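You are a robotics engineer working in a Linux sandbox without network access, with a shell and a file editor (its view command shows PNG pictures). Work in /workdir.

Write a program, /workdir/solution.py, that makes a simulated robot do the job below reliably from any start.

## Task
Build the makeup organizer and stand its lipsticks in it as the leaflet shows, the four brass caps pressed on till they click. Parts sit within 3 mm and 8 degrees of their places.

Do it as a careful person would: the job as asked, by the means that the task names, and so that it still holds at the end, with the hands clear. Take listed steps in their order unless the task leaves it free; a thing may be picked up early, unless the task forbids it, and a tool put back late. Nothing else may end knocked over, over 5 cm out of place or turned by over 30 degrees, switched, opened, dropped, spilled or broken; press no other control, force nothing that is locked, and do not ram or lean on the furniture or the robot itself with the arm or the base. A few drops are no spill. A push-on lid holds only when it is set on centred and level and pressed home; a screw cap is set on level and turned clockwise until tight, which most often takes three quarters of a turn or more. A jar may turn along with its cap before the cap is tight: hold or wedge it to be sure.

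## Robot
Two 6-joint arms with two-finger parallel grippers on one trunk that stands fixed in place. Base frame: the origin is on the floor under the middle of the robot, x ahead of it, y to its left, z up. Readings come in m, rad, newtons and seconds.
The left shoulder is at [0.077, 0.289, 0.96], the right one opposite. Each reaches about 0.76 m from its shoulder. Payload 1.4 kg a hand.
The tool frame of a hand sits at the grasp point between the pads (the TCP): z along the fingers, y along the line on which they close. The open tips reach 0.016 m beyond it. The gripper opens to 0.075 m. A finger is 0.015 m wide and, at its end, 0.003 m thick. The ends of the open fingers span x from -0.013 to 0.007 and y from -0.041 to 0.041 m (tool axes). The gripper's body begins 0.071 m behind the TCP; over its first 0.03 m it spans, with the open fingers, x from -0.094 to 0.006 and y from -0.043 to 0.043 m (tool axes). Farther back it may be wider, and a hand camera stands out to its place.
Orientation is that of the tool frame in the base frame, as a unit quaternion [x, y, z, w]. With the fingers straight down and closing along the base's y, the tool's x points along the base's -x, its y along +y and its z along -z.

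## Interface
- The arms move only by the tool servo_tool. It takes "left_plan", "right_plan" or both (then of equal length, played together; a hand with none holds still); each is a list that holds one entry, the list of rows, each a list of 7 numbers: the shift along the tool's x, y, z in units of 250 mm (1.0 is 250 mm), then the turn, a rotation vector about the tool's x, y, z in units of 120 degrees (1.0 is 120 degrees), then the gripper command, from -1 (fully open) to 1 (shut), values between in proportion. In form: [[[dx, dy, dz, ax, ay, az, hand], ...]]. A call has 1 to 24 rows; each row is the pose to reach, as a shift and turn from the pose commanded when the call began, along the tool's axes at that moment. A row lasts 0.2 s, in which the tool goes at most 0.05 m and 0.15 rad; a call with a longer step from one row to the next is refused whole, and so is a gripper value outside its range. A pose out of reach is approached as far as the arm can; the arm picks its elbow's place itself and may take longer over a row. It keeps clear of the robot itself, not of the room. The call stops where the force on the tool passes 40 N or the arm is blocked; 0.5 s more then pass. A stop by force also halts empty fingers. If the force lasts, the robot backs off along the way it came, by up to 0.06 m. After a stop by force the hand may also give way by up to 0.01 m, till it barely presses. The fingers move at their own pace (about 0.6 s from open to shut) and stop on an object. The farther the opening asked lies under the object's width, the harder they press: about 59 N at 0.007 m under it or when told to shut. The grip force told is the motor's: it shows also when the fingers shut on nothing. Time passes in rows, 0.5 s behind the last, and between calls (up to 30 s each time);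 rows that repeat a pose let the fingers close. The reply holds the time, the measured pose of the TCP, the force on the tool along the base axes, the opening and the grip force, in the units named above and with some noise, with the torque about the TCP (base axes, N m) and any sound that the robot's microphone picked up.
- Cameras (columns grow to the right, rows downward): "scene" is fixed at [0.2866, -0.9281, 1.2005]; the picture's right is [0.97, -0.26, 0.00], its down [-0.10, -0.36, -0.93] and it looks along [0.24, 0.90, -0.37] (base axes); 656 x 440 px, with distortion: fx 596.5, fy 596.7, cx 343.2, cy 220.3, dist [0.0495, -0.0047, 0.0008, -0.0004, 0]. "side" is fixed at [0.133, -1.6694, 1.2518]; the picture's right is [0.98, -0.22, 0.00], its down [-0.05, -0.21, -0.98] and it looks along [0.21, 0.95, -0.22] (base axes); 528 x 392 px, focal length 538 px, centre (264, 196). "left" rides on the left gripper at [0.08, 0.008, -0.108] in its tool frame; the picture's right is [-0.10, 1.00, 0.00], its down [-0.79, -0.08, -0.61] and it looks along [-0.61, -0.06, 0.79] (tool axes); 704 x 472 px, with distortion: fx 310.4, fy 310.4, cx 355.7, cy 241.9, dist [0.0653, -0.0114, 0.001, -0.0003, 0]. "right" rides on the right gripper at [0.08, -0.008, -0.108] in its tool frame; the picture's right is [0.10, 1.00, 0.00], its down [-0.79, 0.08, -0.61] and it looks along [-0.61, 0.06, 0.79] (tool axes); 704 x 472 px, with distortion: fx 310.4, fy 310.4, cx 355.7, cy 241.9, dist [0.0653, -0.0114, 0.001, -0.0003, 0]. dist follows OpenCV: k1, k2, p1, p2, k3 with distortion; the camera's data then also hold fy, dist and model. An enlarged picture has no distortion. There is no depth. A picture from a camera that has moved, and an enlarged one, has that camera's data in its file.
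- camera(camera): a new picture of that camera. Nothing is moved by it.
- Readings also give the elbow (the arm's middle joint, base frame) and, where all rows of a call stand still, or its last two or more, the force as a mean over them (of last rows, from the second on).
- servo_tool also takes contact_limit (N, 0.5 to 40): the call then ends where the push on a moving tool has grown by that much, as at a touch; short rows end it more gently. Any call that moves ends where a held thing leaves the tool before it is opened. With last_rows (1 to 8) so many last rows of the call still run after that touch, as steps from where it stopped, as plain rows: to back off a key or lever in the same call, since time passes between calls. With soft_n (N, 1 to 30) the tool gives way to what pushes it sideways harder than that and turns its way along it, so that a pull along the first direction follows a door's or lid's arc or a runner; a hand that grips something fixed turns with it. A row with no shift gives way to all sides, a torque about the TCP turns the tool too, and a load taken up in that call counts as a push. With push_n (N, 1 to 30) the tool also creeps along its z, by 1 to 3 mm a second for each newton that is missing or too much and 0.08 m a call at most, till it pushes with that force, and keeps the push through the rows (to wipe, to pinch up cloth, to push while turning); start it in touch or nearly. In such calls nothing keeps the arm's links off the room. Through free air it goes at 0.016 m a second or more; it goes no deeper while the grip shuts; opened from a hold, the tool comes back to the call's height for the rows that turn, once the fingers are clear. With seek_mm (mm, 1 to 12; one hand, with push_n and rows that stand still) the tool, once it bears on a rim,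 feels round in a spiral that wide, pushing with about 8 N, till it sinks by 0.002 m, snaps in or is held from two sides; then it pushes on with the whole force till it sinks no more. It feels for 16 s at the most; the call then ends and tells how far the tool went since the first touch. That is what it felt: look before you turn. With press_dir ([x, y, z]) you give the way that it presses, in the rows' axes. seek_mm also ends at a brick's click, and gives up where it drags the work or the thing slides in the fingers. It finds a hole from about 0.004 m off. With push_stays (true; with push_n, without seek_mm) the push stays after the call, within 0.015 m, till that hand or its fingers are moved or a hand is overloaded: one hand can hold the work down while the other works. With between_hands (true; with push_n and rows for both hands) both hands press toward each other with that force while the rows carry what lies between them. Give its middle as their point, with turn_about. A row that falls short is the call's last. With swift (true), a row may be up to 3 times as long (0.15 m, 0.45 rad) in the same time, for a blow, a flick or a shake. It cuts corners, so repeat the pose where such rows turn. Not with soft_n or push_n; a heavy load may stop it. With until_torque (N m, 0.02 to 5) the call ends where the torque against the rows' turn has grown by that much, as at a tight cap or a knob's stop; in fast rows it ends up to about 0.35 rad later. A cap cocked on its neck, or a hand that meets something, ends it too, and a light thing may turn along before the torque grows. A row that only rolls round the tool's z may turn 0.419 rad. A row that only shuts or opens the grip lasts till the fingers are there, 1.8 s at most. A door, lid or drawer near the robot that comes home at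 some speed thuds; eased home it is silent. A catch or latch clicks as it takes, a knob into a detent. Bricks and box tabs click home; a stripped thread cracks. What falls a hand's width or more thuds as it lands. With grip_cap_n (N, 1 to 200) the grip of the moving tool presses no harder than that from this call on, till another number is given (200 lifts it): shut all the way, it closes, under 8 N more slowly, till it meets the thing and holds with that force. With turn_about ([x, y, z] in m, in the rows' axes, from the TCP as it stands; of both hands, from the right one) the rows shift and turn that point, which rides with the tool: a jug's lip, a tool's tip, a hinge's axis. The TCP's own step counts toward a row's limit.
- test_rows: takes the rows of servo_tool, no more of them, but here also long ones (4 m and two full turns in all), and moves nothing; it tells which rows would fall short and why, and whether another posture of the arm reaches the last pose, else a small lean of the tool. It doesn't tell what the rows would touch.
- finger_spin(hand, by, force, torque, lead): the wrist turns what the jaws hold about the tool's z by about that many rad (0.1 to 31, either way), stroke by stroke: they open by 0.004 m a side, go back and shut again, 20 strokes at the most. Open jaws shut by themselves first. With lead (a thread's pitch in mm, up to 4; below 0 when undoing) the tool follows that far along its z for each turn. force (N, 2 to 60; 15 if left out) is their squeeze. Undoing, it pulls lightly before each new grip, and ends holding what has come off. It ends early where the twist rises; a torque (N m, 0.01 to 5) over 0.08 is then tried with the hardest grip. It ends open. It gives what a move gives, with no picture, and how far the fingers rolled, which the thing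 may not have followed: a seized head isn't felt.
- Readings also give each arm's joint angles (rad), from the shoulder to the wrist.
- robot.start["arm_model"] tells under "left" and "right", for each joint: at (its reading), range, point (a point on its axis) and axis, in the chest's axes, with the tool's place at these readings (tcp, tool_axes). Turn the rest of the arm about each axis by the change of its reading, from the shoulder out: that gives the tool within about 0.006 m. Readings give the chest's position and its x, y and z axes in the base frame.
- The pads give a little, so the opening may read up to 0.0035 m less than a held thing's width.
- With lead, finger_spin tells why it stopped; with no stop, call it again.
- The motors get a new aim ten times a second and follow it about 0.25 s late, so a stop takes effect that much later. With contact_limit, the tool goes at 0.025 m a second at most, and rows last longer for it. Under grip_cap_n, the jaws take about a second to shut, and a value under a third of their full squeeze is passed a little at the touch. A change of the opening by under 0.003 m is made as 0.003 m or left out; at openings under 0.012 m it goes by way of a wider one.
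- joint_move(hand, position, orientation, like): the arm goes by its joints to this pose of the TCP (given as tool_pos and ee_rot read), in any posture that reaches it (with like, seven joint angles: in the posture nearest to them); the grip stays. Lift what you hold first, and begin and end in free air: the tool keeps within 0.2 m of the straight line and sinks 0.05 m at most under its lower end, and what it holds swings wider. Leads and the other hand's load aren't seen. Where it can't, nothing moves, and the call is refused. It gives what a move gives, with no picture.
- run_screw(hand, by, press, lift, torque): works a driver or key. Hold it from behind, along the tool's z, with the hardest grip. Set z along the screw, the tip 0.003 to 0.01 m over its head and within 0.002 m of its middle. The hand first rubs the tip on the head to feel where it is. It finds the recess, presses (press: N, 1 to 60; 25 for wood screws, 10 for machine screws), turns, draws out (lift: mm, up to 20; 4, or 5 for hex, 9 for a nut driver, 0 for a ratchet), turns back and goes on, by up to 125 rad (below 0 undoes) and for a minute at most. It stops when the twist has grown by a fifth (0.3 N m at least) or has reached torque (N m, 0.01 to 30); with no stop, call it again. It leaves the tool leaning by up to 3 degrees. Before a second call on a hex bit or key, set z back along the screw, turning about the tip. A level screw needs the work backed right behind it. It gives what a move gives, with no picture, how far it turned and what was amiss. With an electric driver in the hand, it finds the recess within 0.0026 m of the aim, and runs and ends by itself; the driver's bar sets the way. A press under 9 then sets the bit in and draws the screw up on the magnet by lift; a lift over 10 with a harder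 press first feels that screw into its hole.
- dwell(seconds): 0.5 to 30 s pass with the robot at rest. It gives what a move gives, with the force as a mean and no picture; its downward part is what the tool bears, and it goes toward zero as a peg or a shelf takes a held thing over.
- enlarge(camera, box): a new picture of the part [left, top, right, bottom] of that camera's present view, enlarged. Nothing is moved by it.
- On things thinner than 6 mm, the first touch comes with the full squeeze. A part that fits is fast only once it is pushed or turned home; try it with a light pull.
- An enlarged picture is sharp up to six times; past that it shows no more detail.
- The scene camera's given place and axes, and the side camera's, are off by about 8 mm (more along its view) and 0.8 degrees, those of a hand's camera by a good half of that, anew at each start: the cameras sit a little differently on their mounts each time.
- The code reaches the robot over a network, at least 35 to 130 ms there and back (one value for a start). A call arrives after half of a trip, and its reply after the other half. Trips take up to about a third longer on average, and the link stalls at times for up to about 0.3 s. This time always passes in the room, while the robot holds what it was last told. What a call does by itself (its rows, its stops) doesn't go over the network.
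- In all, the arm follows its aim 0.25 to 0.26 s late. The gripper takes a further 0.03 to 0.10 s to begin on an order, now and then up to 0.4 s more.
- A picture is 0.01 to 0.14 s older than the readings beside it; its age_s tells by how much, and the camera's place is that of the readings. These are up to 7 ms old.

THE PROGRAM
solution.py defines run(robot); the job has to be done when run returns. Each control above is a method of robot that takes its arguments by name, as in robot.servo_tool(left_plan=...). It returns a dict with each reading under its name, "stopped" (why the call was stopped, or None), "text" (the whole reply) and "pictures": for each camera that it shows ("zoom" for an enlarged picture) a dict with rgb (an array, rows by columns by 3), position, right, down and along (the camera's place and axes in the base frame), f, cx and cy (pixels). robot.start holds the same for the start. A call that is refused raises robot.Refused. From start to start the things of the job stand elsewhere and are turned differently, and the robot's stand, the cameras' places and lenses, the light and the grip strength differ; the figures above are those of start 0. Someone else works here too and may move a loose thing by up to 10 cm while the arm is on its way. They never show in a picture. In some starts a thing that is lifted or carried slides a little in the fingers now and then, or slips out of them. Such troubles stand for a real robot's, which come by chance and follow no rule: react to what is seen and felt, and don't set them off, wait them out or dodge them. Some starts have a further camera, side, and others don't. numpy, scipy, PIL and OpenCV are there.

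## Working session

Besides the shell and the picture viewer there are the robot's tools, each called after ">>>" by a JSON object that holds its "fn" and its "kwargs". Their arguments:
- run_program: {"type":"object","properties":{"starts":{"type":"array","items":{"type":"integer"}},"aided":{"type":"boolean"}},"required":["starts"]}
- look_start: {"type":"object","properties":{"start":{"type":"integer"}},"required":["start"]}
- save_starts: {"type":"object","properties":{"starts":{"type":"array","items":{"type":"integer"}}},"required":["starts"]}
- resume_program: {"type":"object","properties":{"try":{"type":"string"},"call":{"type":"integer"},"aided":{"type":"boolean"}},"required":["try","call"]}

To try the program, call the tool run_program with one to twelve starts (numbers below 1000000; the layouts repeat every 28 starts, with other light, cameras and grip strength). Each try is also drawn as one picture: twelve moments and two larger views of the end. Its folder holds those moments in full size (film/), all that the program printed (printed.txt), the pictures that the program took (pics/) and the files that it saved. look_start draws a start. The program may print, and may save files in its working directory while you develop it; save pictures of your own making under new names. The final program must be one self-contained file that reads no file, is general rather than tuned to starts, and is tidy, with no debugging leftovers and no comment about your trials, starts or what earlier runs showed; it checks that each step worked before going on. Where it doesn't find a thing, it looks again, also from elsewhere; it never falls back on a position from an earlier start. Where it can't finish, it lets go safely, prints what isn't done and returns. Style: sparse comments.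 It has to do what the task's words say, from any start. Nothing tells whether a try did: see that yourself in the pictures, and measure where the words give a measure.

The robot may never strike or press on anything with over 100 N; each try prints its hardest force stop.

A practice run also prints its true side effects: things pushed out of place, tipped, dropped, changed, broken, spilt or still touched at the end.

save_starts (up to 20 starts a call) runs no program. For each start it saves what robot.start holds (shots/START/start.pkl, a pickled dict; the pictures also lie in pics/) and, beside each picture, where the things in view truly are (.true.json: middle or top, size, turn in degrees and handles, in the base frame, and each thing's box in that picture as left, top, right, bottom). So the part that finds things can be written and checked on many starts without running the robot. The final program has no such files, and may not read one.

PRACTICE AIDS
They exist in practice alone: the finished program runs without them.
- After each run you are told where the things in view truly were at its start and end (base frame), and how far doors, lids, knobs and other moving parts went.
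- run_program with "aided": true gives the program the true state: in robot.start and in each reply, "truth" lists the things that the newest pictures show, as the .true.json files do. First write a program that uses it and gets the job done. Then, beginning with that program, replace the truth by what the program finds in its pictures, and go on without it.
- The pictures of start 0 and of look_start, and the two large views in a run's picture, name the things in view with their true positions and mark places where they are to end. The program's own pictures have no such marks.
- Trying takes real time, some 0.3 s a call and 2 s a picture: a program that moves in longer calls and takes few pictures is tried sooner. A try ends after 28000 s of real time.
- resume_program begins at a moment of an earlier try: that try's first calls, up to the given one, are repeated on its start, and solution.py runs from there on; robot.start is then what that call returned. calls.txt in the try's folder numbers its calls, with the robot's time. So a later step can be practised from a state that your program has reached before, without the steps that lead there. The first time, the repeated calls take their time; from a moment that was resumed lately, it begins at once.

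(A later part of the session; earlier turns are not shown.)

```bash
cd /workdir; cat dev/src/f_plan.py
```

```text
# ---------------------------------------------------------------- grasps, routes and places to set things down

PAD = np.array([-1, 0, 8]) * MM
TILTS = (-40, -28, -15, 0, 10, 20, 28, 35, 42, 48, 54, 59, 64, 69, 75)
SKEWS = np.array([(a * side, lean) for a in range(0, 57, 8) for side in (1, -1) for lean in (0, 6, -6)][3:]) * DEG
SITES = np.reshape(np.meshgrid(np.arange(.4, .57, .02), np.arange(-.18, .25, .02), np.arange(0, 360, 10) * DEG), (3, -1)).T
RUNWAY = Shape('table', [(-100, 100, -205, -65, 0, 100)], pitch=50.)
WORKSPACE = np.vstack([RUNWAY.hull, BASE.hull * [1.2, 1.4, 1]])
ROOM = 15 * MM


def distances(moving, things, cap):
    """Least distance, up to cap, of each thing from the moving shapes at each of their poses."""
    centres, radii = np.array([apply(T, A.centre) for A, T in moving]), np.array([[A.radius] for A, _ in moving])
    D = np.full((len(things), centres.shape[1]), cap)
    for row, (_, B, TB) in zip(D, things):
        back = inv(TB)
        for (A, TA), near in zip(moving, B.outside(apply(back, centres)) < radii + cap):
            near = np.flatnonzero(near)
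            if len(near):
                T = back @ TA[near]
                for Q, X in ((B, apply(T, A.cloud)), (A, apply(inv(T), B.cloud))):
                    rough = Q.outside(X)
                    i, j = np.nonzero(rough < cap)
                    np.minimum.at(row, near[i], np.maximum(Q.distance(X[i, j]), rough[i, j]) - 3 * MM * (A is PALM))
    return D


class Grips:
    """Tool poses on a part: a row for each way to hold it, a column for each turn under which the part looks the same.

    A pinch gives x, y, the height of the fingertips, the bearing of the tool's tilt, the width and a cost.
    """

    def __init__(self, shape, turns, squeeze, weight, pinches):
        x, y, z, yaw, width, cost, tilt = np.transpose([(*pinch, tilt) for pinch in pinches for tilt in TILTS])
        z = z + 8 * (abs(np.cos(tilt * DEG)) + abs(np.sin(tilt * DEG)))
        T, width = tool_pose(np.c_[x, y, z] * MM, yaw, tilt) @ pose(-PAD), width * MM
        free = distances(hand(T, width + 8 * MM), [(None, shape, I4)], 3 * MM)[0] > 1.5 * MM
        self.T, self.width = spin(np.arange(turns) * 2 * np.pi / turns) @ T[free, None], width[free]
        self.cost = (cost + ((tilt - 12) / 42) ** 2)[free]
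        self.opening, self.release = np.minimum(self.width + 17 * MM, OPEN), np.maximum(self.width + 8 * MM, 12.5 * MM)
        self.squeeze, self.weight, self.rise = squeeze, weight, (shape.high[2] - z[free] * MM).clip(0, .02) + .03


def both_ways(x, y, z, yaw, width, cost):
    return [(x, y, z, yaw + half, width, cost) for half in (0, 180)]


GRIPS = {
    BASE: Grips(BASE, 1, 200, 0, [p for x in (0, -40, 40, -75, 75) for p in both_ways(x, 60.25, 19, 0, 6.5, abs(x) / 60)]),
    WALL: Grips(WALL, 2, 40, .35, [(0, y, 36, 90, 8, abs(y) / 80) for y in (0, -20, 20, -36)]),
    DECK: Grips(DECK, 1, 200, 2.3, [p for pinch in (
        (.55, -14, 12, 90, 6.9, 0), (-24, 15.45, 12, 0, 4.1, .2), (-24, -43.45, 12, 0, 4.1, .8), (-60, 15.45, 12, 0, 4.1, 2),
        (-84.55, -14, 12, 90, 6.9, 2.5), (0, 46, 10.5, 0, 16.2, 1), (55, 46, 10.5, 0, 16.2, 2.5), (-55, 46, 10.5, 0, 16.2, 2.5),
        (-70, 15.45, 14, 0, 4.1, 3))
        for p in both_ways(*pinch)]),
    CAP: Grips(CAP, 24, 40, .1, [(0, 0, 3, 0, 14, 0)]),
    DRAWER: Grips(DRAWER, 1, 40, .7, [p for s in (1, -1) for p in both_ways(43.6 * s, -26, 28, 90, 2.8, .2)
                                      + both_ways(24 * s, -45.1, 28, 0, 2.8, .2) + both_ways(43.6 * s, 8, 28, 90, 2.8, .3)]
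                  + both_ways(0, 60.3, 28, 0, 2.8, .3)),
    LONG: Grips(LONG, 2, 30, .1, [(x, 0, 23, 0, 3, abs(x) / 80) for x in (0, -28, 28)]),
    SHORT: Grips(SHORT, 2, 30, .05, [(0, y, 24, 90, 3, 0) for y in (-15, 15)]),
    CUP: Grips(CUP, 24, 18, .6, [(0, 0, 53, 0, 50, 0), (-4, 0, 59, 0, 50, 3)]),
    MIRROR: Grips(MIRROR, 1, 40, 1.2, [p for x in (0, -25, 25, -48, 48) for p in both_ways(x, 0, 90, 0, 5, abs(x) / 60)]),
}
GRIPS.update({shape: Grips(shape, 24, 25, .25, [(0, 0, 58, 0, 20, 0), (-5, 0, 60, 0, 20, 4)]) for shape in LIPSTICKS})
KNOB_PUSH = Grips(DRAWER, 1, 30, 0, [(0, -78, 12, 90 + a, 0, abs(np.sin(a * DEG))) for a in range(0, 360, 30)])
KNOB_PUSH.T[:, 0, 1, 3] += distances(hand(KNOB_PUSH.T[:, 0], 0 * KNOB_PUSH.width), [(None, DRAWER, I4)], .02)[0]
KNOB_PUSH.release = KNOB_PUSH.width


class Seat:
    """Where a part is to end. It goes in against the z of the axes: it may catch from the mouth on, and is let go short of
    the end. The way lists its offsets (mm) as it comes."""

    def __init__(self, parent, T, mouth=0, short=0, clear=0, axes=I4, way=None):
        self.parent, self.T, self.mouth, self.short, self.axes = parent, T, mouth * MM, short * MM, axes
        way = pose(np.array(way or [(0, 0, max(mouth, clear) + 16), (0, 0, short)]) * MM)
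        self.way = np.concatenate([between(a, b, [0, .5]) for a, b in zip(way, way[1:])] + [way[-1:]])

    def pose(self):
        return (self.parent.pose() if self.parent else I4) @ self.T

    def poses(self):
        return pose(self.way[:, :3, 3] @ self.pose()[:3, :3].T) @ self.pose()


class Move:
    """A planned move. T is the tool in the part's frame as the fingers begin to close, G once they hold it."""

    def __init__(self, arm, body, row, T, G, opening, seat=None, in_way=()):
        self.arm, self.body, self.row, self.T, self.G, self.opening = arm, body, row, T, G, opening
        self.seat, self.in_way, self.grips, self.G_put = seat, in_way, GRIPS[body.shape], G
        self.origin, self.returns = Seat(body.parent, body.local.copy(), 10 * bool(body.parent), clear=24), 0

    def holding(self):
        width = self.grips.width[self.row]
        return max(width - 4.5 * MM, .6 * MM) < self.arm.gap < width + 3 * MM

    def ground(self):
        """The patches of the table over which the hand and the part come low."""
        way = self.seat.poses()
        patches = [np.vstack([apply(T, shape.hull) for shape, T in hand(tool, OPEN)])
                   for tool in (self.body.pose() @ self.T, *way[[0, -1]] @ self.G_put)]
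        patches = [P[P[:, 2] < TABLE + .11] for P in patches + [apply(way, self.body.shape.hull).reshape(-1, 3)]]
        return [P for P in patches if len(P)]


class Planner(Scene):
    def __init__(self, robot):
        super().__init__(robot)
        base, deck = self.base, self.deck
        self.steps = [self.walls, [deck], self.caps, self.drawers, [self.long], self.shorts, [self.cup, self.mirror], self.lipsticks]
        self.seats = dict(zip(sum(self.steps, []), [
            *(Seat(base, mm(x, 0, 8), 6, clear=24) for x in GROOVES),
            Seat(base, mm(0, 0, 64), 16),
            *(Seat(base, mm(x, y, 72), 8) for x, y in RODS),
            *(Seat(base, mm(x, -5.4, 15.2), 122, 56, axes=turn(EX * 90 * DEG), way=[(0, -140, 14), (0, -128, 0), (0, -56, 0)])
              for x in (50, -50)),
            Seat(deck, mm(-42, -14, 8), 22),
            *(Seat(deck, mm(-42 + x, -14, 8), 34) for x in (14.4, -14.4)),
            Seat(deck, mm(58, -12, 8), 9.6), Seat(deck, mm(0, 46, 8), 16),
            *(Seat(deck, mm(-42 + x, -28.4, 8), 34) for x in (-28.9, 0, 28.9))]))
        self.reserved, self.future, self.jobs, self.workloads = [], [], [], np.full(len(SITES) + 1, np.nan)
        self.rack_heading, self.failed = 0, []

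    def obstacles(self, arm=None, skip=()):
        things = [(b, b.shape, b.pose()) for b in self.bodies if b.known and b not in skip]
        for other in self.arms if arm else ():
            if other is not arm:
                things += [(other, shape, T) for shape, T in other.solids(other.q, other.gap)]
        return things + self.future + [(None, PEDESTAL, I4), ('table', TABLETOP, I4)]

    def movable(self, body):
        """Whether a thing in the way can be set aside."""
        return body in self.caps + self.lipsticks + self.drawers + [self.cup] and body.parent is None

    def effort(self, arm, T, exact=False):
        """Joint angles for the tool poses, and a cost that grows toward the arm's limits."""
        pieces = np.array_split(T.reshape(-1, 4, 4), T.size // 200000 + 1)
        q, room = (np.concatenate(x) for x in zip(*(arm.solve(piece, 2 * exact) for piece in pieces)))
        q, room = q.reshape(*T.shape[:-2], 6), room.reshape(T.shape[:-2])
        return q, np.where(room > 0, .1 / (abs(room) + .04), np.inf)

    def holds(self, body):
        """Tool poses on the body before and after closing, openings and costs, by grasp and variant.

        The plates in the mirror's rack face the robot, where a wrist can't line up with them. The fingers close askew
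        on these, which turns the rack and leans the plate in its slot.
        """
        grips = GRIPS[body.shape]
        if body.parent is not self.racks[1]:
            return grips.T, grips.T, np.outer(grips.opening, np.ones(grips.T.shape[1])), grips.cost[:, None] / 2
        G, (angle, lean) = np.repeat(grips.T, len(SKEWS), 1), np.tile(SKEWS, (grips.T.shape[1], 1)).T
        upright, pinch = inv(body.pose()) @ level(body.pose()), pose(apply(G, PAD) * EX)
        T = upright @ pinch @ spin(angle) @ inv(pinch) @ turn(np.outer(lean, EX)) @ G
        opening = grips.opening[:, None] + .03 * abs(np.tan(angle)) + 2 * abs(apply(T, PAD)[..., 1])
        turned = abs(wrap(heading(self.racks[1].pose()) + angle - self.rack_heading))
        cost = grips.cost[:, None] / 2 + abs(angle) + 2 * abs(lean) + (turned / DEG - 24).clip(0) / 5
        return T, G, np.minimum(opening, OPEN), np.where(opening < OPEN + 6 * MM, cost, np.inf)

    def conflicts(self, D, things, near):
        """Cost of each column of distances, and the things that are in the way."""
        hit = D < np.array([[1.2 * MM if t[0] in near else 12 * MM if t[0] in (self.leaflet, None) else 5 * MM] for t in things])
        price = np.array([[2.5 if self.movable(t[0]) else np.inf] for t in things])
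        return np.where(hit, price, .5 * (1 - D / ROOM) ** 3).sum(0), [[t[0] for t, h in zip(things, c) if h] for c in hit.T]

    def unseen(self, point, eyes, body):
        """From which of the eyes something other than the body hides the point."""
        return hidden(point, eyes, [(b, b.shape, b.pose(), 0) for b in self.bodies if b.known and b is not body], np.zeros((0, 3)))

    def assess(self, arm, body, seat=None, grips=None):
        """For each grasp, the cost of taking the body where it is, or of bringing it to the seat, and what is in the way."""
        grips = grips or GRIPS[body.shape]
        if seat:
            way, T, gaps, cost = seat.poses(), grips.T, np.outer(grips.release, np.ones(grips.T.shape[1])), grips.cost[:, None] / 2
        else:
            way, (T, G, gaps, cost) = lifted(body.pose(), [.03, .015, 0]), self.holds(body)
        cost = cost + np.array([[self.failed.count((arm, body, row))] for row in range(len(T))])
        T = way[:, None, None] @ T
        q, effort = self.effort(arm, np.concatenate([T, [lifted(T[-1], grips.rise[:, None])]]), True)
        cost = cost + effort.max(0)
        things = self.obstacles(None, self.family(body))
        near = self.family(self.base) + self.family(body.parent or body) * (not seat) + ['table']
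        order, found, in_way = np.argsort(cost.ravel())[:np.isfinite(cost).sum()], np.full_like(cost, np.inf), {}
        for first in range(0, min(len(order), 2400), 300):
            i, j = np.unravel_index(order[first:first + 300], cost.shape)
            D = distances(arm.solids(q[:, i, j].reshape(-1, 6), np.tile(gaps[i, j], len(q))), things, ROOM)
            D = D.reshape(len(things), len(q), -1).min(1)
            if seat:
                mouth = apply(seat.pose() @ seat.axes, EZ * (seat.mouth + 3 * MM))
                cost[i, j] += 2.5 * self.unseen(mouth, (T[-1, i, j] @ arm.mount)[:, :3, 3] + mouth - way[-1, :3, 3], body)
                part = distances([(body.shape, way)], things, ROOM).min(1, keepdims=True)
                D = np.minimum(D, np.where([[t[0] in near] for t in things], ROOM, part))
            elif body.parent is self.racks[1]:
                swing, rack = level(T[-1, i, j] @ inv(G[i, j])) @ inv(level(way[-1])), self.family(body.parent)
                swept = distances([(b.shape, swing @ b.pose()) for b in rack if b.known], things, ROOM) + 3 * MM
                closed = distances(hand(inv(swing) @ T[-1, i, j], grips.width[i]), things, ROOM)
                D = np.minimum(D, np.where([[t[0] in rack] for t in things], closed, np.where([[t[0] == 'table'] for t in things], ROOM, swept)))
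            extra, hits = self.conflicts(D, things, near)
            found[i, j] = cost[i, j] + extra
            in_way.update(zip(zip(i, j), hits))
            if np.isfinite(found).sum() > 25:
                break
        return found, in_way

    def free_ground(self, body, patches=(), lanes=()):
        """Distance of each cell of the table from its edge and the patches, and from that and the movable things too."""
        taken = np.array([~self.table_mask()] * 2, np.uint8)
        outlines = [(self.movable(b), apply(b.pose(), b.shape.hull)) for b in self.bodies if b.known and b not in self.family(body)]
        for soft, P in outlines + [(False, P) for P in patches] + [(True, P) for P in lanes]:
            for layer in taken[int(soft):]:
                cv2.fillConvexPoly(layer, cv2.convexHull(cells(P)), 1)
        return [(cv2.distanceTransform(1 - layer, cv2.DIST_L2, 5) - 1) * CELL for layer in taken]

    def elbow_room(self, maps, shape, T):
        """The least value of each map under the shape at each pose."""
        ground = np.linspace(shape.low, shape.high, int(shape.radius / .012) + 2)
        least = np.full((len(maps), *T.shape[:-2]), np.inf)
        for x in ground[:, 0]:
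            u = cells(apply(T, np.array([(x, y, shape.centre[2]) for y in ground[:, 1]])))
            least = np.minimum(least, [chart[u[..., 1], u[..., 0]].min(-1) for chart in maps])
        return least

    def parks(self, body):
        """Poses at which the body could be set down, and their costs."""
        grips = GRIPS[body.shape]
        yaws = np.arange(0, 360, 30) * DEG if grips.T.shape[1] < 3 else [0]
        x, y, yaw = np.reshape(np.meshgrid(np.arange(.3, .69, .025), np.arange(-.65, .7, .025), yaws), (3, -1))
        T = pose(np.c_[x, y, np.full(len(x), TABLE)]) @ spin(yaw)
        patches = self.reserved + [apply(self.base.pose(), WORKSPACE)]
        patches += [apply(b.pose(), b.shape.hull * [1.3, 20, 1]) for b in [self.mirror] if b.parent is self.racks[1]]
        lanes = []
        for b in self.bodies:
            if b.known and b is not body and b in self.seats and b.parent is None:
                p = b.pose()[:3, 3]
                out = (p - self.arms[int(p[1] < 0)].shoulder) * [1, 1, 0]
                lanes.append(np.array([p, p - unit(out) * np.clip(np.linalg.norm(out) - .42, 0, .2)]))
        hard, soft = self.elbow_room(self.free_ground(body, patches, lanes), body.shape, T)
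        cost = np.where(hard > .012, 2.5 * (soft < .012) + (1 - np.minimum(soft / .07, 1)) ** 2 * 1.5, np.inf)
        cost += np.linalg.norm(T[:, :3, 3] - body.pose()[:3, 3], axis=1) + RANDOM.uniform(0, .1, len(T))
        order = np.argsort(cost)[:np.isfinite(cost).sum()]
        order = order[np.sort(np.unique(np.c_[x // .05, y // .05, yaw][order], axis=0, return_index=True)[1])][:900]
        return T[order], cost[order]

    def plan(self, body, aside=False):
        """The next move of the body toward its seat, by way of the table if need be; or one that sets it aside."""
        grips, seat = GRIPS[body.shape], self.seats[body]
        take = [self.assess(arm, body) for arm in self.arms]
        put = [self.assess(arm, body, seat) for arm in self.arms]
        first, last = (np.array([cost.min(1) for cost, _ in table]) for table in (take, put))
        best = np.inf if aside else (first + last).min()
        if best > 4.5 and body.shape not in PLATES:
            places, price = self.parks(body)
            lowest = np.min([apply(T, shape.hull)[..., 2].min(-1) for shape, T in hand(grips.T[:, 0], grips.opening)], 0)
            C = np.array([self.effort(arm, places[:, None, None] @ grips.T)[1].min(2) for arm in self.arms]).swapaxes(0, 1)
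            C, exact, onward = C + np.where(lowest > 1.2 * MM, grips.cost / 2, np.inf), {}, np.minimum(last, 4) if aside else last
            for _ in range(12 * bool(len(places))):
                ahead, left = onward, np.full(len(places), np.inf)
                for _ in range(3):
                    left = np.minimum(left, (C + ahead).min((1, 2)) + price + 2)
                    ahead = (C + left[:, None, None]).min(0)
                totals = (C + first).min((1, 2)) + left
                k = totals.argmin()
                if totals[k] >= best or k in exact:
                    break
                park = Seat(None, places[k], clear=14)
                exact[k] = park, [self.assess(arm, body, park) for arm in self.arms]
                refined = np.array([cost.min(1) for cost, _ in exact[k][1]])
                alike = (abs(places - places[k]).max((1, 2)) < .03) & [m not in exact for m in range(len(places))]
                C[alike], C[k] = np.maximum(C[alike], np.minimum(refined, C[alike] + 1)), refined
            for k in exact:
                if (C[k] + first).min() + left[k] < best:
                    (seat, put), best, last = exact[k], (C[k] + first).min() + left[k], C[k]
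        if not np.isfinite(best):
            raise Trouble(f'no way to move the {body.name}')
        a, row = np.unravel_index((first + last).argmin(), first.shape)
        i, j = take[a][0][row].argmin(), put[a][0][row].argmin()
        move = Move(self.arms[a], body, row, *(x[row, i] for x in self.holds(body)[:3]), seat, take[a][1][row, i] + put[a][1][row, j])
        move.G_put = grips.T[row, j]
        log('plan', body.name, self.arms[a].name, 'row', row, 'tilt %.0f' % (np.arccos(-grips.T[row, 0, 2, 2]) / DEG), 'skew %.0f %.0f' % tuple(twist(move.T @ inv(move.G))[[5, 3]] / DEG), 'cost %.1f %.1f %.1f' % (first[a, row], last[a, row], best), 'seat' if seat.parent else 'park %s %.0f' % (seat.T[:2, 3], heading(seat.T) / DEG), [b.name for b in move.in_way])
        return move

    def in_base(self, body):
        seat = self.seats[body]
        return seat.T if seat.parent is self.base else self.seats[self.deck].T @ seat.T

    def list_jobs(self):
        """For each seat, the tool's ways to it in the base's frame, and for each arm what it costs to get the part so."""
        built = [(None, BASE, I4)]
        for step in self.steps:
            jobs = [(b, GRIPS[b.shape], self.in_base(b) @ self.seats[b].way[[0, -1]]) for b in step]
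            jobs += [(b, KNOB_PUSH, self.in_base(b) @ pose([[0, -.07, 0], [0, 0, 0]])) for b in step if b.shape is DRAWER]
            for body, grips, way in jobs:
                T = way[:, None, None] @ grips.T[:, ::1 + grips.T.shape[1] // 12]
                gaps = np.broadcast_to(grips.release[:, None], T.shape[:3]).ravel()
                free = distances(hand(T.reshape(-1, 4, 4), gaps), built, 3 * MM).min(0).reshape(T.shape[:3]).min(0) > 1.5 * MM
                costs = np.zeros((2, len(free)))
                if body.known and grips is not KNOB_PUSH:
                    holds = [(b.pose(), *self.holds(b)) for b in step if b.shape is body.shape and b.known]
                    costs = [np.min([(self.effort(arm, P @ G)[1] + cost).min(1) for P, G, _, _, cost in holds], 0) for arm in self.arms]
                    costs = np.minimum(costs, np.inf if body.shape in PLATES else 2.5)
                for arm, cost in zip(self.arms, costs + grips.cost / 2):
                    i, j = np.nonzero(free & np.isfinite(cost)[:, None])
                    pick = thin(len(i), 60)
                    yield arm, T[:, i[pick], j[pick]], cost[i[pick]]
            built += [(None, b.shape, self.in_base(b)) for b in step if b.shape is not CAP]

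    def workload(self, B):
        """For each pose of the base, the cost of bringing the parts to their seats."""
        self.jobs = self.jobs or list(self.list_jobs())
        costs = np.array([(self.effort(arm, B[:, None, None] @ T)[1].max(1) * 2 + cost).min(1, initial=25) for arm, T, cost in self.jobs])
        return np.minimum(costs[::2], costs[1::2]).sum(0) + 50 * (.455 - B[:, 0, 3]).clip(0)

    def plan_site(self, bother):
        """A better place for the base and the move that drags it there by a wall, if there is one."""
        base, now = self.base, level(self.base.pose())
        shift = np.r_[[[0, 0, 0]], SITES - [*now[:2, 3], heading(now)]]
        shift[:, 2] = wrap(shift[:, 2])
        sites = np.flatnonzero(abs(shift[:, 2]) < 100 * DEG)
        shift = shift[sites] * np.linspace(0, 1, 7)[:, None, None]
        paths = pose(shift * [1, 1, 0]) @ now @ spin(shift[..., 2])
        room = self.elbow_room(self.free_ground(base)[:1], BASE, paths)[0]
        free = (room.min(0) >= min(room[0, 0], 3 * MM)) & (room[-1] > 4 * MM) | (sites == 0)
        paths, shift, sites = paths[:, free], shift[-1, free], sites[free]
        cost = (1 - np.minimum(room[-1, free] / .05, 1)) ** 2 * 2 + (sites > 0) * bother + abs(shift) @ [4, 4, 1]
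        swept = {}
        for body in self.bodies:
            if body.known and body not in self.family(base) + [self.deck]:
                P = apply(body.pose(), body.shape.hull if self.movable(body) else body.shape.cloud)
                in_runway = RUNWAY.outside(apply(inv(paths[-1]), P)).min(1) < (.04 if body is self.leaflet else 6 * MM)
                swept[body] = self.movable(body) & (BASE.outside(apply(inv(paths), P[thin(len(P), 40)])).min((0, 2)) < 8 * MM)
                cost += (in_runway | swept[body]) * (1.2 if self.movable(body) else 25)
        self.workloads[0] = np.nan
        new = np.isnan(self.workloads[sites]) & ((cost < 25) | (sites == 0))
        self.workloads[sites[new]] = self.workload(paths[-1, new])
        cost += np.nan_to_num(self.workloads[sites], nan=np.inf)
        best, choice, order = cost[0], None, np.argsort(cost)[:150]
        for part in [b for b in self.family(base) if b.shape in (BASE, WALL) and b.known]:
            T, G, opening, _ = self.holds(part)
            for arm in self.arms:
                first, in_way = self.assess(arm, part)
                tools = (paths[2::2, order] @ inv(now) @ part.pose())[:, :, None, None] @ T
                totals = cost[order, None, None] + (self.effort(arm, tools)[1].max(0) + first) / 2
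                for flat in np.argsort(totals.ravel())[:30]:
                    k, i, j = np.unravel_index(flat, totals.shape)
                    if totals[k, i, j] >= best:
                        break
                    path, things = paths[:, order[k]], self.obstacles(None, self.family(base))
                    q, effort = self.effort(arm, path @ inv(now) @ part.pose() @ T[i, j], True)
                    D = distances(arm.solids(q, opening[i, j]), things, ROOM).min(1, keepdims=True)
                    extra, hit = self.conflicts(D, things, ['table'])
                    if totals[k, i, j] + extra[0] / 2 < best and np.isfinite(effort).all():
                        best = totals[k, i, j] + extra[0] / 2
                        choice = Move(arm, part, i, T[i, j], G[i, j], opening[i, j], Seat(None, path[-1] @ inv(now) @ part.pose()),
                                      [b for b in swept if swept[b][order[k]]] + in_way[i, j] + hit[0]), path
        log('site: stay %.1f best %.1f ideal %.1f' % (cost[0], best, cost[order[0]]), *([choice[0].arm.name, choice[0].body.name, choice[1][-1, :2, 3], round(heading(choice[1][-1]) / DEG), [b.name for b in choice[0].in_way]] if choice else []))
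        return choice

    def shut_in(self, site):
        """The loose things that can be taken now, but no longer once the organizer stands at the site."""
        def takeable(body):
            return min(self.assess(arm, body)[0].min() for arm in self.arms) < 9

        found, saved = [], self.belief.save()
        for body in [b for b in self.bodies if b.known and self.movable(b) and b.pose()[0, 3] > site[0, 3] - .1]:
            self.base.put(None, site, 0)
            parts = [self.deck] + [self.cup, self.mirror] * (body.shape in LIPSTICKS)
            self.future = [(self.base, b.shape, site @ self.in_base(b)) for b in parts]
            later = takeable(body)
            self.future = []
            self.belief.restore(saved)
            if not later and takeable(body):
                found.append(body)
        return found

    def viewpoints(self, body):
        """Arms and tool poses that show the body's place from different sides."""
        point, things = apply(body.pose(), body.shape.centre), self.obstacles()
        T = tool_pose(point, *np.reshape(np.meshgrid(np.arange(0, 360, 20), (8, 22, 36, 50, 62)), (2, -1)))
        T = np.concatenate([T @ mm(0, 0, -back) for back in (125, 175)])
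        eyes, costs = (T @ self.arms[0].mount)[:, :3, 3], []
        for arm in self.arms:
            q, effort = self.effort(arm, T, True)
            costs.append(np.where(distances(arm.solids(q, OPEN), things, .03).min(0) > .02, effort, np.inf))
        costs = np.array(costs) + 4 * self.unseen(point + EZ * body.shape.high[2] * .3, eyes, body)
        while np.isfinite(costs.min()):
            a, k = np.unravel_index(costs.argmin(), costs.shape)
            yield self.arms[a], T[k]
            costs[:, unit(eyes - point) @ unit(eyes[k] - point) > np.cos(25 * DEG)] = np.inf

    def route(self, arm, goal):
        """Joint angles by which the arm gets to the goal, keeping as clear as the two ends allow."""
        things, gap = self.obstacles(arm, self.family(arm.held) if arm.held else ()), max(arm.gap, arm.opening)
        ends = np.array([arm.q, goal])
        tools = arm.chain(ends)[6]

        def clearance(q):
            return distances(arm.solids(q, gap, arm.held), things, 25 * MM)

        def raised(T, height, lean=0.):
            out = unit((T[:3, 3] - arm.shoulder) * [1, 1, 0])
            T = pose(T[:3, 3] + EZ * height) @ turn(np.cross(out, EZ) * lean) @ pose(R=T[:3, :3])
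            return arm.solve(T, 1)[0].clip(LOW + [0, .05, .3, .05, .3, .05], HIGH - [0, .05, .45, .05, .3, .05])

        at_ends, top = clearance(ends), tools[:, 2, 3].max()
        options = [[]] + [[raised(T, top + h - T[2, 3]) for T in tools] for h in (.025, .05, .08, .12, .17)]
        options += [[raised(T, min(h, .05)) for T in tools[:1]] + [raised(T, top + h - T[2, 3], lean) for T in tools]
                    + [raised(T, min(h, .05)) for T in tools[1:]] for h in (.1, .16, .22, .28) for lean in (0, .35)]
        for _ in range(50):
            options.append([raised(pose(RANDOM.normal(size=3) * size) @ T, h, RANDOM.normal() * size * 6) for T, size, h in
                            zip(tools[[0, 0, 1, 1]], (.015, .06, .06, .015), (.04, .16, .16, .04))])
        best = -np.inf, None
        for via in options:
            via = np.array([arm.q, *via, goal])
            travel = np.r_[0, np.cumsum(np.linalg.norm(np.diff(via, axis=0) * [.5, .4, .4, .25, .25, .12], axis=1))]
            s = np.linspace(0, travel[-1], int(travel[-1] / .014) + 3)
            needed = np.minimum(np.minimum(at_ends[:, :1] + .08 * s, at_ends[:, 1:] + .08 * s[::-1]) - 1.5 * MM, 20 * MM)
            q = np.column_stack([np.interp(s, travel, x) for x in via.T])
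            best = max(best, ((clearance(q) - needed).min(), via[1:]), key=lambda option: option[0])
            if best[0] >= 0:
                break
        if best[0] < -6 * MM:
            raise Trouble(f'no free route for the {arm.name} arm')
        return best[1]
```

```bash
cd /workdir; cat dev/src/g_work.py
```

```text
# ---------------------------------------------------------------- the work

SURVEY = [(.33, .14, .98, -10, 0), (.5, .14, .98, -15, 18), (.5, .46, .98, 15, 18), (.33, .46, .98, 10, 0)]
SECOND_LOOKS = [(.58, .3, .99, 0, 35), (.52, .02, 1., -35, 33), (.5, .56, .98, 35, 25), (.42, .3, .94, 0, 5),
                (.38, .02, .96, -45, 10), (.6, .16, 1.02, -5, 42), (.3, .6, .97, 45, 5), (.27, .3, .95, 0, 0)]
HOMES = [(.06 + .29 * np.cos(a * DEG), .3 + .29 * np.sin(a * DEG), 1.01, a, 12) for a in (40, 60, 80, 100)]
IN_HAND = np.array([1, .15, 1, .5, 2, .5])


def station(arm, x, y, z, yaw, tilt):
    return tool_pose([x, y * arm.side, z], yaw * arm.side, tilt)


class Builder(Planner):
    def __init__(self, robot):
        super().__init__(robot)
        self.done, self.clicked, self.sited, self.drags = set(), set(), False, 0
        self.move = None
        self.homes = [self.choose_home(arm) for arm in self.arms]

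    def choose_home(self, arm):
        """The resting pose in which the arm hides least of the table from the scene camera."""
        X = np.stack(np.meshgrid(np.linspace(.38, .6, 8), np.linspace(-.25, .3, 16), TABLE + .08), -1).reshape(-1, 3)
        homes, eye = [station(arm, *home) for home in HOMES], self.fixed[0].pose()[:3, 3]
        return min(homes, key=lambda T: hidden(eye, X, [(None, *s, .01) for s in hand(T, OPEN)], arm.balls(arm.solve(T)[0])).sum())

    def go(self, arm, T):
        q, room = arm.solve(T)
        if room < -.035:
            raise Trouble(f'out of the {arm.name} arm\'s reach')
        if arm.lost:
            arm.take_command()
        arm.glide(self.route(arm, q), .7 if arm.held else 1)

    def retire(self, *arms):
        for arm in arms:
            home = self.homes[self.arms.index(arm)]
            if not arm.held and np.linalg.norm(arm.tool.pose()[:3, 3] - home[:3, 3]) > .05:
                self.go(arm, home)

    def other(self, arm):
        return self.arms[arm is self.arms[0]]

    def missing(self):
        return [b for b in self.bodies if b.parent is None and (not b.known or b.credit < 2) and b is not self.leaflet]

    def search(self, stations, enough=True):
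        """Looks over the table from one place after another, till each thing has been seen twice."""
        for arm in self.arms:
            for place in stations:
                if enough and not self.missing():
                    return
                self.retire(self.other(arm))
                arm.opening = OPEN * (arm.aligned < 2)
                try:
                    self.go(arm, station(arm, *place))
                except Trouble as trouble:
                    log('   ', trouble)
                    continue
                self.scan(arm.camera)

    def survey(self):
        self.search(SURVEY, False)
        self.retire(*self.arms)
        self.scan(self.fixed[0])
        for camera in self.fixed[1:]:
            self.look(camera)
        self.find_leaflet()
        for k in range(0, len(SECOND_LOOKS), 2):
            log('missing', [(b.name, b.known) for b in self.missing()])
            self.search(SECOND_LOOKS[k:k + 2])
            for body in self.missing():
                if k and body.shape is CAP:
                    body.known = False
        self.rack_heading = heading(self.racks[1].pose())

    def confirm(self, arm, body, points=None):
        for _ in range(2):
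            if body in self.look(arm.camera, points)[1]:
                return
            points = None
        raise Trouble(f'the {body.name} is not where it was')

    def follow(self, arm, body, points=None):
        """Checks that the part is still held, and sees how it lies in the fingers."""
        if not self.move.holding():
            raise Trouble(f'the {body.name} has slipped out')
        if body not in self.look(arm.camera, points)[1] and points is not None:
            self.look(arm.camera)

    def approach(self, arm, body, T, opening, rise):
        """Brings the open fingers to the pose T on the body."""
        self.retire(self.other(arm))
        arm.opening, planned = opening, body.pose() @ T
        self.go(arm, lifted(body.pose() @ T, rise))
        for _ in range(2):
            self.confirm(arm, body)
            change = twist(inv(planned) @ body.pose() @ T)
            if np.linalg.norm(change[:3]) > .012 or np.linalg.norm(change[3:]) > 7 * DEG and len(body.shape.boxes):
                raise Trouble(f'the {body.name} has moved')
            arm.line(lifted(body.pose() @ T, rise - .025))
        arm.settle(lifted(body.pose() @ T, rise - .025), PAD, 2.5 * MM)
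        arm.line(body.pose() @ T, pace=.2)
        return arm.settle(body.pose() @ T, PAD, 1.5 * MM)

    def pinch(self, move):
        arm, body, grips, self.move = move.arm, move.body, move.grips, move
        miss = self.approach(arm, body, move.T, move.opening, grips.rise[move.row])
        self.seen, reply = [], arm.grip(0, grips.squeeze)
        log('took', body.name, 'miss %.1f gap %.1f' % (miss / MM, arm.gap / MM), reply[arm.name + '_grasp_force'])
        if not move.holding():
            arm.grip(move.opening)
            raise Trouble(f'the fingers missed the {body.name}')

    def take(self, move):
        arm, body, G = move.arm, move.body, move.G_put
        self.pinch(move)
        support, before, skewed = body.parent, body.pose(), abs(heading(move.T @ inv(move.G))) / DEG
        body.attach(arm.tool)
        body.shift(move.T @ inv(move.G))
        if support is self.racks[1]:
            support.shift(inv(support.pose()) @ level(body.pose()) @ inv(level(before)) @ support.pose())
            support.blur(ON_TABLE * (1 + skewed / 6))
            body.blur([skewed / 6, 0, 0, 0, 0, 0])
        body.shift(move.G @ inv(G))
        body.blur([.7, 3, .7, 3, 1.5, 3], G)
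        fixed = [1, 3, 5] if len(body.shape.boxes) else [1, 3]
        H = adjoint(inv(G)) @ body.relative(arm.tool)[1]
        self.belief.observe(H[fixed], -twist(body.local @ G)[fixed], np.array([.5 * MM, DEG, DEG])[:len(fixed)])
        arm.held, arm.weight, body.play = body, move.grips.weight, (5 * IN_HAND, G)
        log('   in hand', twist(body.local @ G) / np.repeat([MM, DEG], 3))
        arm.line((body.pose() @ mm(0, 0, 30) if support else lifted(body.pose(), .03)) @ inv(body.local), pace=.2)
        body.blur(IN_HAND, G)
        self.follow(arm, body)
        log('   in hand', twist(body.local @ G) / np.repeat([MM, DEG], 3))

    def offset(self, body, seat):
        """Shift and turn of the body from its seat, in the seat's axes."""
        T = inv(seat.pose()) @ body.pose()
        return twist(inv(seat.axes) @ (T if len(body.shape.boxes) else T @ spin(-heading(T))) @ seat.axes)

    def second_view(self, body, points):
        """Refines the body's pose with the fixed camera that sees it best."""
        def shown(camera):
            others, balls = self.blockers()
            inside = (abs(camera.plain.project(apply(inv(camera.pose()), points)) / camera.plain.c - 1) < .9).all(1)
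            return (inside > hidden(camera.pose()[:3, 3], points, [o for o in others if o[0] is not body], balls)).mean()

        camera, saved = max(self.fixed, key=lambda c: shown(c) + .2 * (c is self.fixed[0])), self.belief.save()
        if shown(camera) > .2:
            if body not in self.look(camera, points)[1]:
                self.belief.restore(saved)

    def watch(self, arm, body, seat, close):
        body.blur(body.play[0] / 15, body.play[1])
        low = body.shape.hull * [1, 1, .5]
        points = np.vstack([apply(body.pose(), low), apply(seat.poses()[-1], low * 1.2)])
        self.follow(arm, body, points if close else None)
        log('   watch', self.offset(body, seat) / np.repeat([MM, DEG], 3), 'sd', body.spread(seat.parent))
        if close and seat.parent:
            self.second_view(body, points)
            log('   scene', self.offset(body, seat) / np.repeat([MM, DEG], 3), 'sd', body.spread(seat.parent))

    def insert(self, arm, body, seat):
        """Brings the held part into its seat, feeling about under a light push where it catches."""
        def aim(height, shift=(0, 0), yaw=0):
            return seat.pose() @ seat.axes @ pose([*shift, height]) @ inv(seat.axes) @ spin(yaw) @ inv(body.local)

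        inward, turns = -(seat.pose() @ seat.axes)[:3, 2], np.arange(1, 21) / 20
        reach = (1, .2) if body.shape is DRAWER and seat.parent else (1, 1)
        for attempt in range(4):
            foot = apply(body.local, np.array([0, .06, .023]) * (body.shape is DRAWER))
            for _ in range(2):
                arm.line(aim(seat.mouth + 4 * MM), pace=.2)
                arm.settle(aim(seat.mouth + 4 * MM), foot, .8 * MM)
                self.watch(arm, body, seat, True)
                if np.linalg.norm(self.offset(body, seat)[:2]) < 1.5 * MM:
                    break
            arm.settle(aim(seat.mouth + 4 * MM), foot, .6 * MM, 4)
            height, stuck = seat.mouth + 2 * MM, 0
            while stuck < 4:
                goal = max(height - 6 * MM, seat.short - 1.5 * MM)
                if stuck:
                    radius = (1.5 + 1.5 * stuck) * MM * np.minimum(turns * 2, 1) * (turns < 1)
                    path = [aim(max(height - MM, goal), r * spin(a * 4 * np.pi)[:2, 0] * reach, r * 6 * np.sin(a * 6 * np.pi))
                            for r, a in zip(radius, turns)]
                    arm.play(arm.solve(np.array(path))[0], inward * (1 + .5 * stuck), foot, free=False)
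                else:
                    arm.line(aim(goal), pace=.06, free=False)
                before, height = height, self.offset(body, seat)[2]
                log('   insert', stuck, self.offset(body, seat) / np.repeat([MM, DEG], 3))
                if height < seat.short + (5 if body.shape in (CAP, DRAWER) else 1.2) * MM:
                    return
                stuck = 0 if before - height > (1.5 if stuck else 3.5) * MM else stuck + 1
            (seat.parent or body).blur(ON_TABLE * 1.5)
        raise Trouble(f'the {body.name} did not go in')

    def press(self, arm, cap, seat):
        """Pushes the held cap down its rod, harder and harder, till it clicks."""
        for force in (4, 7, 10, 13, 16, 20, 24):
            if 'snap' in self.sounds or 'click' in self.sounds:
                return self.clicked.add(cap)
            try:
                arm.play([arm.solve(seat.pose() @ inv(cap.local))[0]] * (6 if arm.lost else 3), -EZ * force, cap.local[:3, 3], free=False)
            except Stopped as stop:
                log('   ', stop)
            log('   press', force, self.offset(cap, seat) / np.repeat([MM, DEG], 3), self.sounds)
        raise Trouble('the cap did not click')

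    def let_go(self, move):
        arm, body = move.arm, move.body
        arm.relax()
        arm.held, arm.weight = None, 0.
        body.attach(move.seat.parent)
        arm.grip(move.grips.release[move.row])
        body.blur([1, 1, 1, 2, 2, 2])
        body.play = (np.array([3, 3, 3, 4, 4, 4]), I4) if body.parent else LOOSE
        self.base.blur(ON_TABLE * .7)
        arm.line(lifted(arm.tool.pose(), move.grips.rise[move.row]), pace=.25)

    def carry_out(self, move):
        """Makes the move, or the first of those that clear its way."""
        if move.in_way:
            self.reserved += move.ground()
            return self.set_aside(move.in_way)
        self.take(move)
        self.put_down(move)

    def put_down(self, move):
        arm, body, seat = move.arm, move.body, move.seat
        self.go(arm, seat.poses()[0] @ inv(body.local))
        self.watch(arm, body, seat, False)
        self.sounds = ''
        self.insert(arm, body, seat)
        if body.shape is CAP and seat.parent:
            self.press(arm, body, seat)
        self.let_go(move)
        if body in self.clicked:
            body.put(seat.parent, seat.T, .2)
        elif body not in self.look(arm.camera)[1]:
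            self.look_for(body)
        log('placed', body.name, self.offset(body, seat) / np.repeat([MM, DEG], 3))
        self.check(body)

    def set_aside(self, things):
        moves = []
        for body in things:
            try:
                moves.append(self.plan(body, True))
            except Trouble:
                continue
            if not moves[-1].in_way:
                break
        if not moves or len(self.reserved) > 90:
            raise Trouble(f'no room for the {things[0].name}')
        self.carry_out(moves[-1])

    def push_in(self, drawer):
        """Pushes a drawer home by its knob, with the fingers shut."""
        seat = self.seats[drawer]
        out = self.offset(drawer, seat)[2] / MM
        way = Seat(self.base, seat.T @ mm(0, 0, -1.2), way=[(0, -out - 10, 40), (0, -out - 10, 0), (0, 1, 0)])
        options = [(arm, *self.assess(arm, drawer, way, KNOB_PUSH)) for arm in self.arms]
        arm, cost, in_way = min(options, key=lambda option: option[1].min())
        if not np.isfinite(cost.min()):
            raise Trouble('no way to push the drawer in')
        row = cost.argmin()
        G = KNOB_PUSH.T[row, 0]
        log('push', arm.name, 'tilt %.0f' % (np.arccos(-G[2, 2]) / DEG), 'cost %.1f' % cost.min(), in_way[row, 0])
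        if in_way[row, 0]:
            self.reserved += [apply(T @ G, PALM.hull) for T in way.poses()]
            return self.set_aside(in_way[row, 0])
        self.move = Move(arm, drawer, row, G, G, 0)
        self.approach(arm, drawer, mm(0, -10, 0) @ G, 0, .04)
        arm.line(way.pose() @ mm(0, 2, 0) @ G, pace=.12, push=way.pose()[:3, 1] * min(1.5 + sum(drawer in f for f in self.failed), 4), point=PAD, free=False)
        log('   pushed', twist(inv(way.pose()) @ arm.tool.pose() @ inv(G)) / np.repeat([MM, DEG], 3))
        left = np.clip(-(inv(way.pose()) @ arm.tool.pose() @ inv(G))[1, 3], 0, out * MM)
        drawer.put(self.base, way.T @ pose(-EY * left), [.5, 1.5, .1, .1, .1, .4])
        drawer.play = (.5, 8, .1, .1, .1, .4), I4
        self.base.blur(ON_TABLE * 2)
        arm.line(way.pose() @ pose(-EY * (left + .015)) @ G, way.pose() @ pose([0, -left - .02, .045]) @ G, pace=.25)
        self.look(arm.camera)
        self.second_view(drawer, apply(drawer.pose(), DRAWER.hull))
        log('   drawer', self.offset(drawer, seat) / np.repeat([MM, DEG], 3), drawer.spread(self.base))
        if self.offset(drawer, seat)[2] > 1.8 * MM:
            raise Trouble('the drawer is not shut')
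        drawer.put(self.base, way.T, .3)
        self.check(drawer)

    def make_site(self):
        """One move toward having the base where the arms can work on it; False if none is needed."""
        move, path = self.plan_site(2 + 3 * self.drags) or (None, self.base.pose()[None])
        if not move and len(self.family(self.base)) == 1:
            return False
        in_way = self.shut_in(path[-1]) + list(move.in_way if move else ())
        if in_way:
            self.reserved += [apply(path, BASE.hull).reshape(-1, 3), apply(path[-1], WORKSPACE)] + (move.ground() if move else [])
            self.set_aside(in_way)
        elif move:
            self.drag_base(move, path)
        self.sited = not in_way and not move
        return not self.sited

    def drag_base(self, move, path):
        arm, base = move.arm, self.base
        self.pinch(move)
        tool, way = inv(base.pose()) @ arm.tool.pose(), unit(path[-1, :3, 3] - path[0, :3, 3])
        base.attach(arm.tool)
        try:
            arm.line(*path[1:] @ tool, pace=.15, push=way * 4.5 - EZ * 1.5, point=PAD, free=False)
            log('dragged', twist(inv(path[-1]) @ base.pose()) / np.repeat([MM, DEG], 3))
            arm.relax()
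        finally:
            T = level(base.pose())
            base.put(None, lifted(T, path[0, 2, 3] - T[2, 3]), [6, 6, 3, .5, .5, 4])
            move.body.blur(np.multiply(IN_SLOT, move.body is not base))
            arm.grip(move.opening)
            arm.line(lifted(arm.tool.pose(), move.grips.rise[move.row]), pace=.25)
        self.reserved, self.drags = [], self.drags + 1
        self.confirm(arm, base)
        self.look(self.fixed[0])
        log('base at', base.pose()[:3, 3], heading(base.pose()) / DEG)

    def check(self, body):
        """Counts a part as done if it was seen in its seat."""
        seat = self.seats[body]
        d = self.offset(body, seat)
        if body.parent is seat.parent and abs(d[:2]).max() < (4.5 if body.shape in LIPSTICKS else 3) * MM and abs(d[2]) < 2.2 * MM \
                and abs(d[3:]).max() < 7 * DEG and (body.shape is not CAP or body in self.clicked):
            self.done.add(body)
            self.reserved, body.play = [], None

    def advance(self, todo):
        """One move toward the seats of the parts of a step."""
        if not self.sited and self.deck.parent is None and self.make_site():
            return
        for body in todo:
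            if body.shape is DRAWER and body.parent is self.base:
                return self.push_in(body)
        pairs = [(todo[0], todo[0])]
        if len(todo) > 1:
            take = {b: np.array([self.assess(arm, b)[0].min(1) for arm in self.arms]) for b in todo}
            put = {b: np.array([self.assess(arm, b, self.seats[b])[0].min(1) for arm in self.arms]) for b in todo}
            loose = [b for b in todo if b not in self.family(self.base)]
            pairs = [(a, b) for a in todo for b in todo if a is b or a.shape is b.shape and a in loose and b in loose]
            pairs.sort(key=lambda p: min((take[p[0]] + put[p[1]]).min(), take[p[0]].min() + put[p[1]].min() + 5) - 3 * (p[0] is self.lipsticks[1]))
        for body, owner in pairs[:4]:
            self.seats[body], self.seats[owner] = self.seats[owner], self.seats[body]
            try:
                move = self.plan(body)
            except Trouble:
                self.seats[body], self.seats[owner] = self.seats[owner], self.seats[body]
                continue
            return self.carry_out(move)
        raise Trouble(f'no way to move the {todo[0].name}')

    def look_for(self, body):
        """Looks at the body's last place from several sides, and then all over the table."""
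        for arm, T in itertools.islice(self.viewpoints(body), 3):
            self.retire(self.other(arm))
            arm.opening = OPEN
            self.go(arm, T)
            view, seen = self.look(arm.camera)
            if body in seen or (not body.known or self.gone(view, body)) and body.parent is None and self.find(view, body):
                return
        if body.known and body.parent and not self.gone(view, body):
            return
        self.lose(body)
        self.search(SURVEY + SECOND_LOOKS)

    def lose(self, body):
        body.attach(None)
        body.play = LOOSE
        self.done.discard(body)
        for b in self.family(body):
            b.known = False

    def recover(self):
        """Frees the hand after a move that went wrong, and finds out where the part is."""
        move, self.reserved = self.move, []
        arm, body = move.arm, move.body
        self.failed.append((arm, body, move.row))
        self.sounds = ''
        if arm.lost:
            arm.take_command()
        if arm.held and move.holding():
            way = move.seat.poses()
            if np.linalg.norm(body.pose()[:3, 3] - way[-1, :3, 3]) < np.linalg.norm(way[0, :3, 3] - way[-1, :3, 3]):
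                arm.line(*way[[len(way) - 3, 0]] @ inv(body.local), pace=.15, free=False)
            move.seat, move.returns = move.origin, move.returns + 1
            self.put_down(move) if move.returns < 3 else self.let_go(move)
        elif arm.held:
            arm.held, arm.weight = None, 0.
            self.lose(body)
            self.look_for(body)
        elif body not in self.seen:
            self.look_for(body)
        if body in self.seats:
            self.check(body)

    def todo(self):
        return next(filter(None, ([b for b in step if b not in self.done] for step in self.steps)), [])

    def next_move(self):
        if self.move:
            self.recover()
        elif any(not b.known for b in self.todo() + [self.base]):
            self.search(SURVEY + SECOND_LOOKS)
            if any(not b.known for b in self.todo() + [self.base]):
                raise Trouble('a part is not to be found')
        else:
            self.advance(self.todo())
        self.move = None
```

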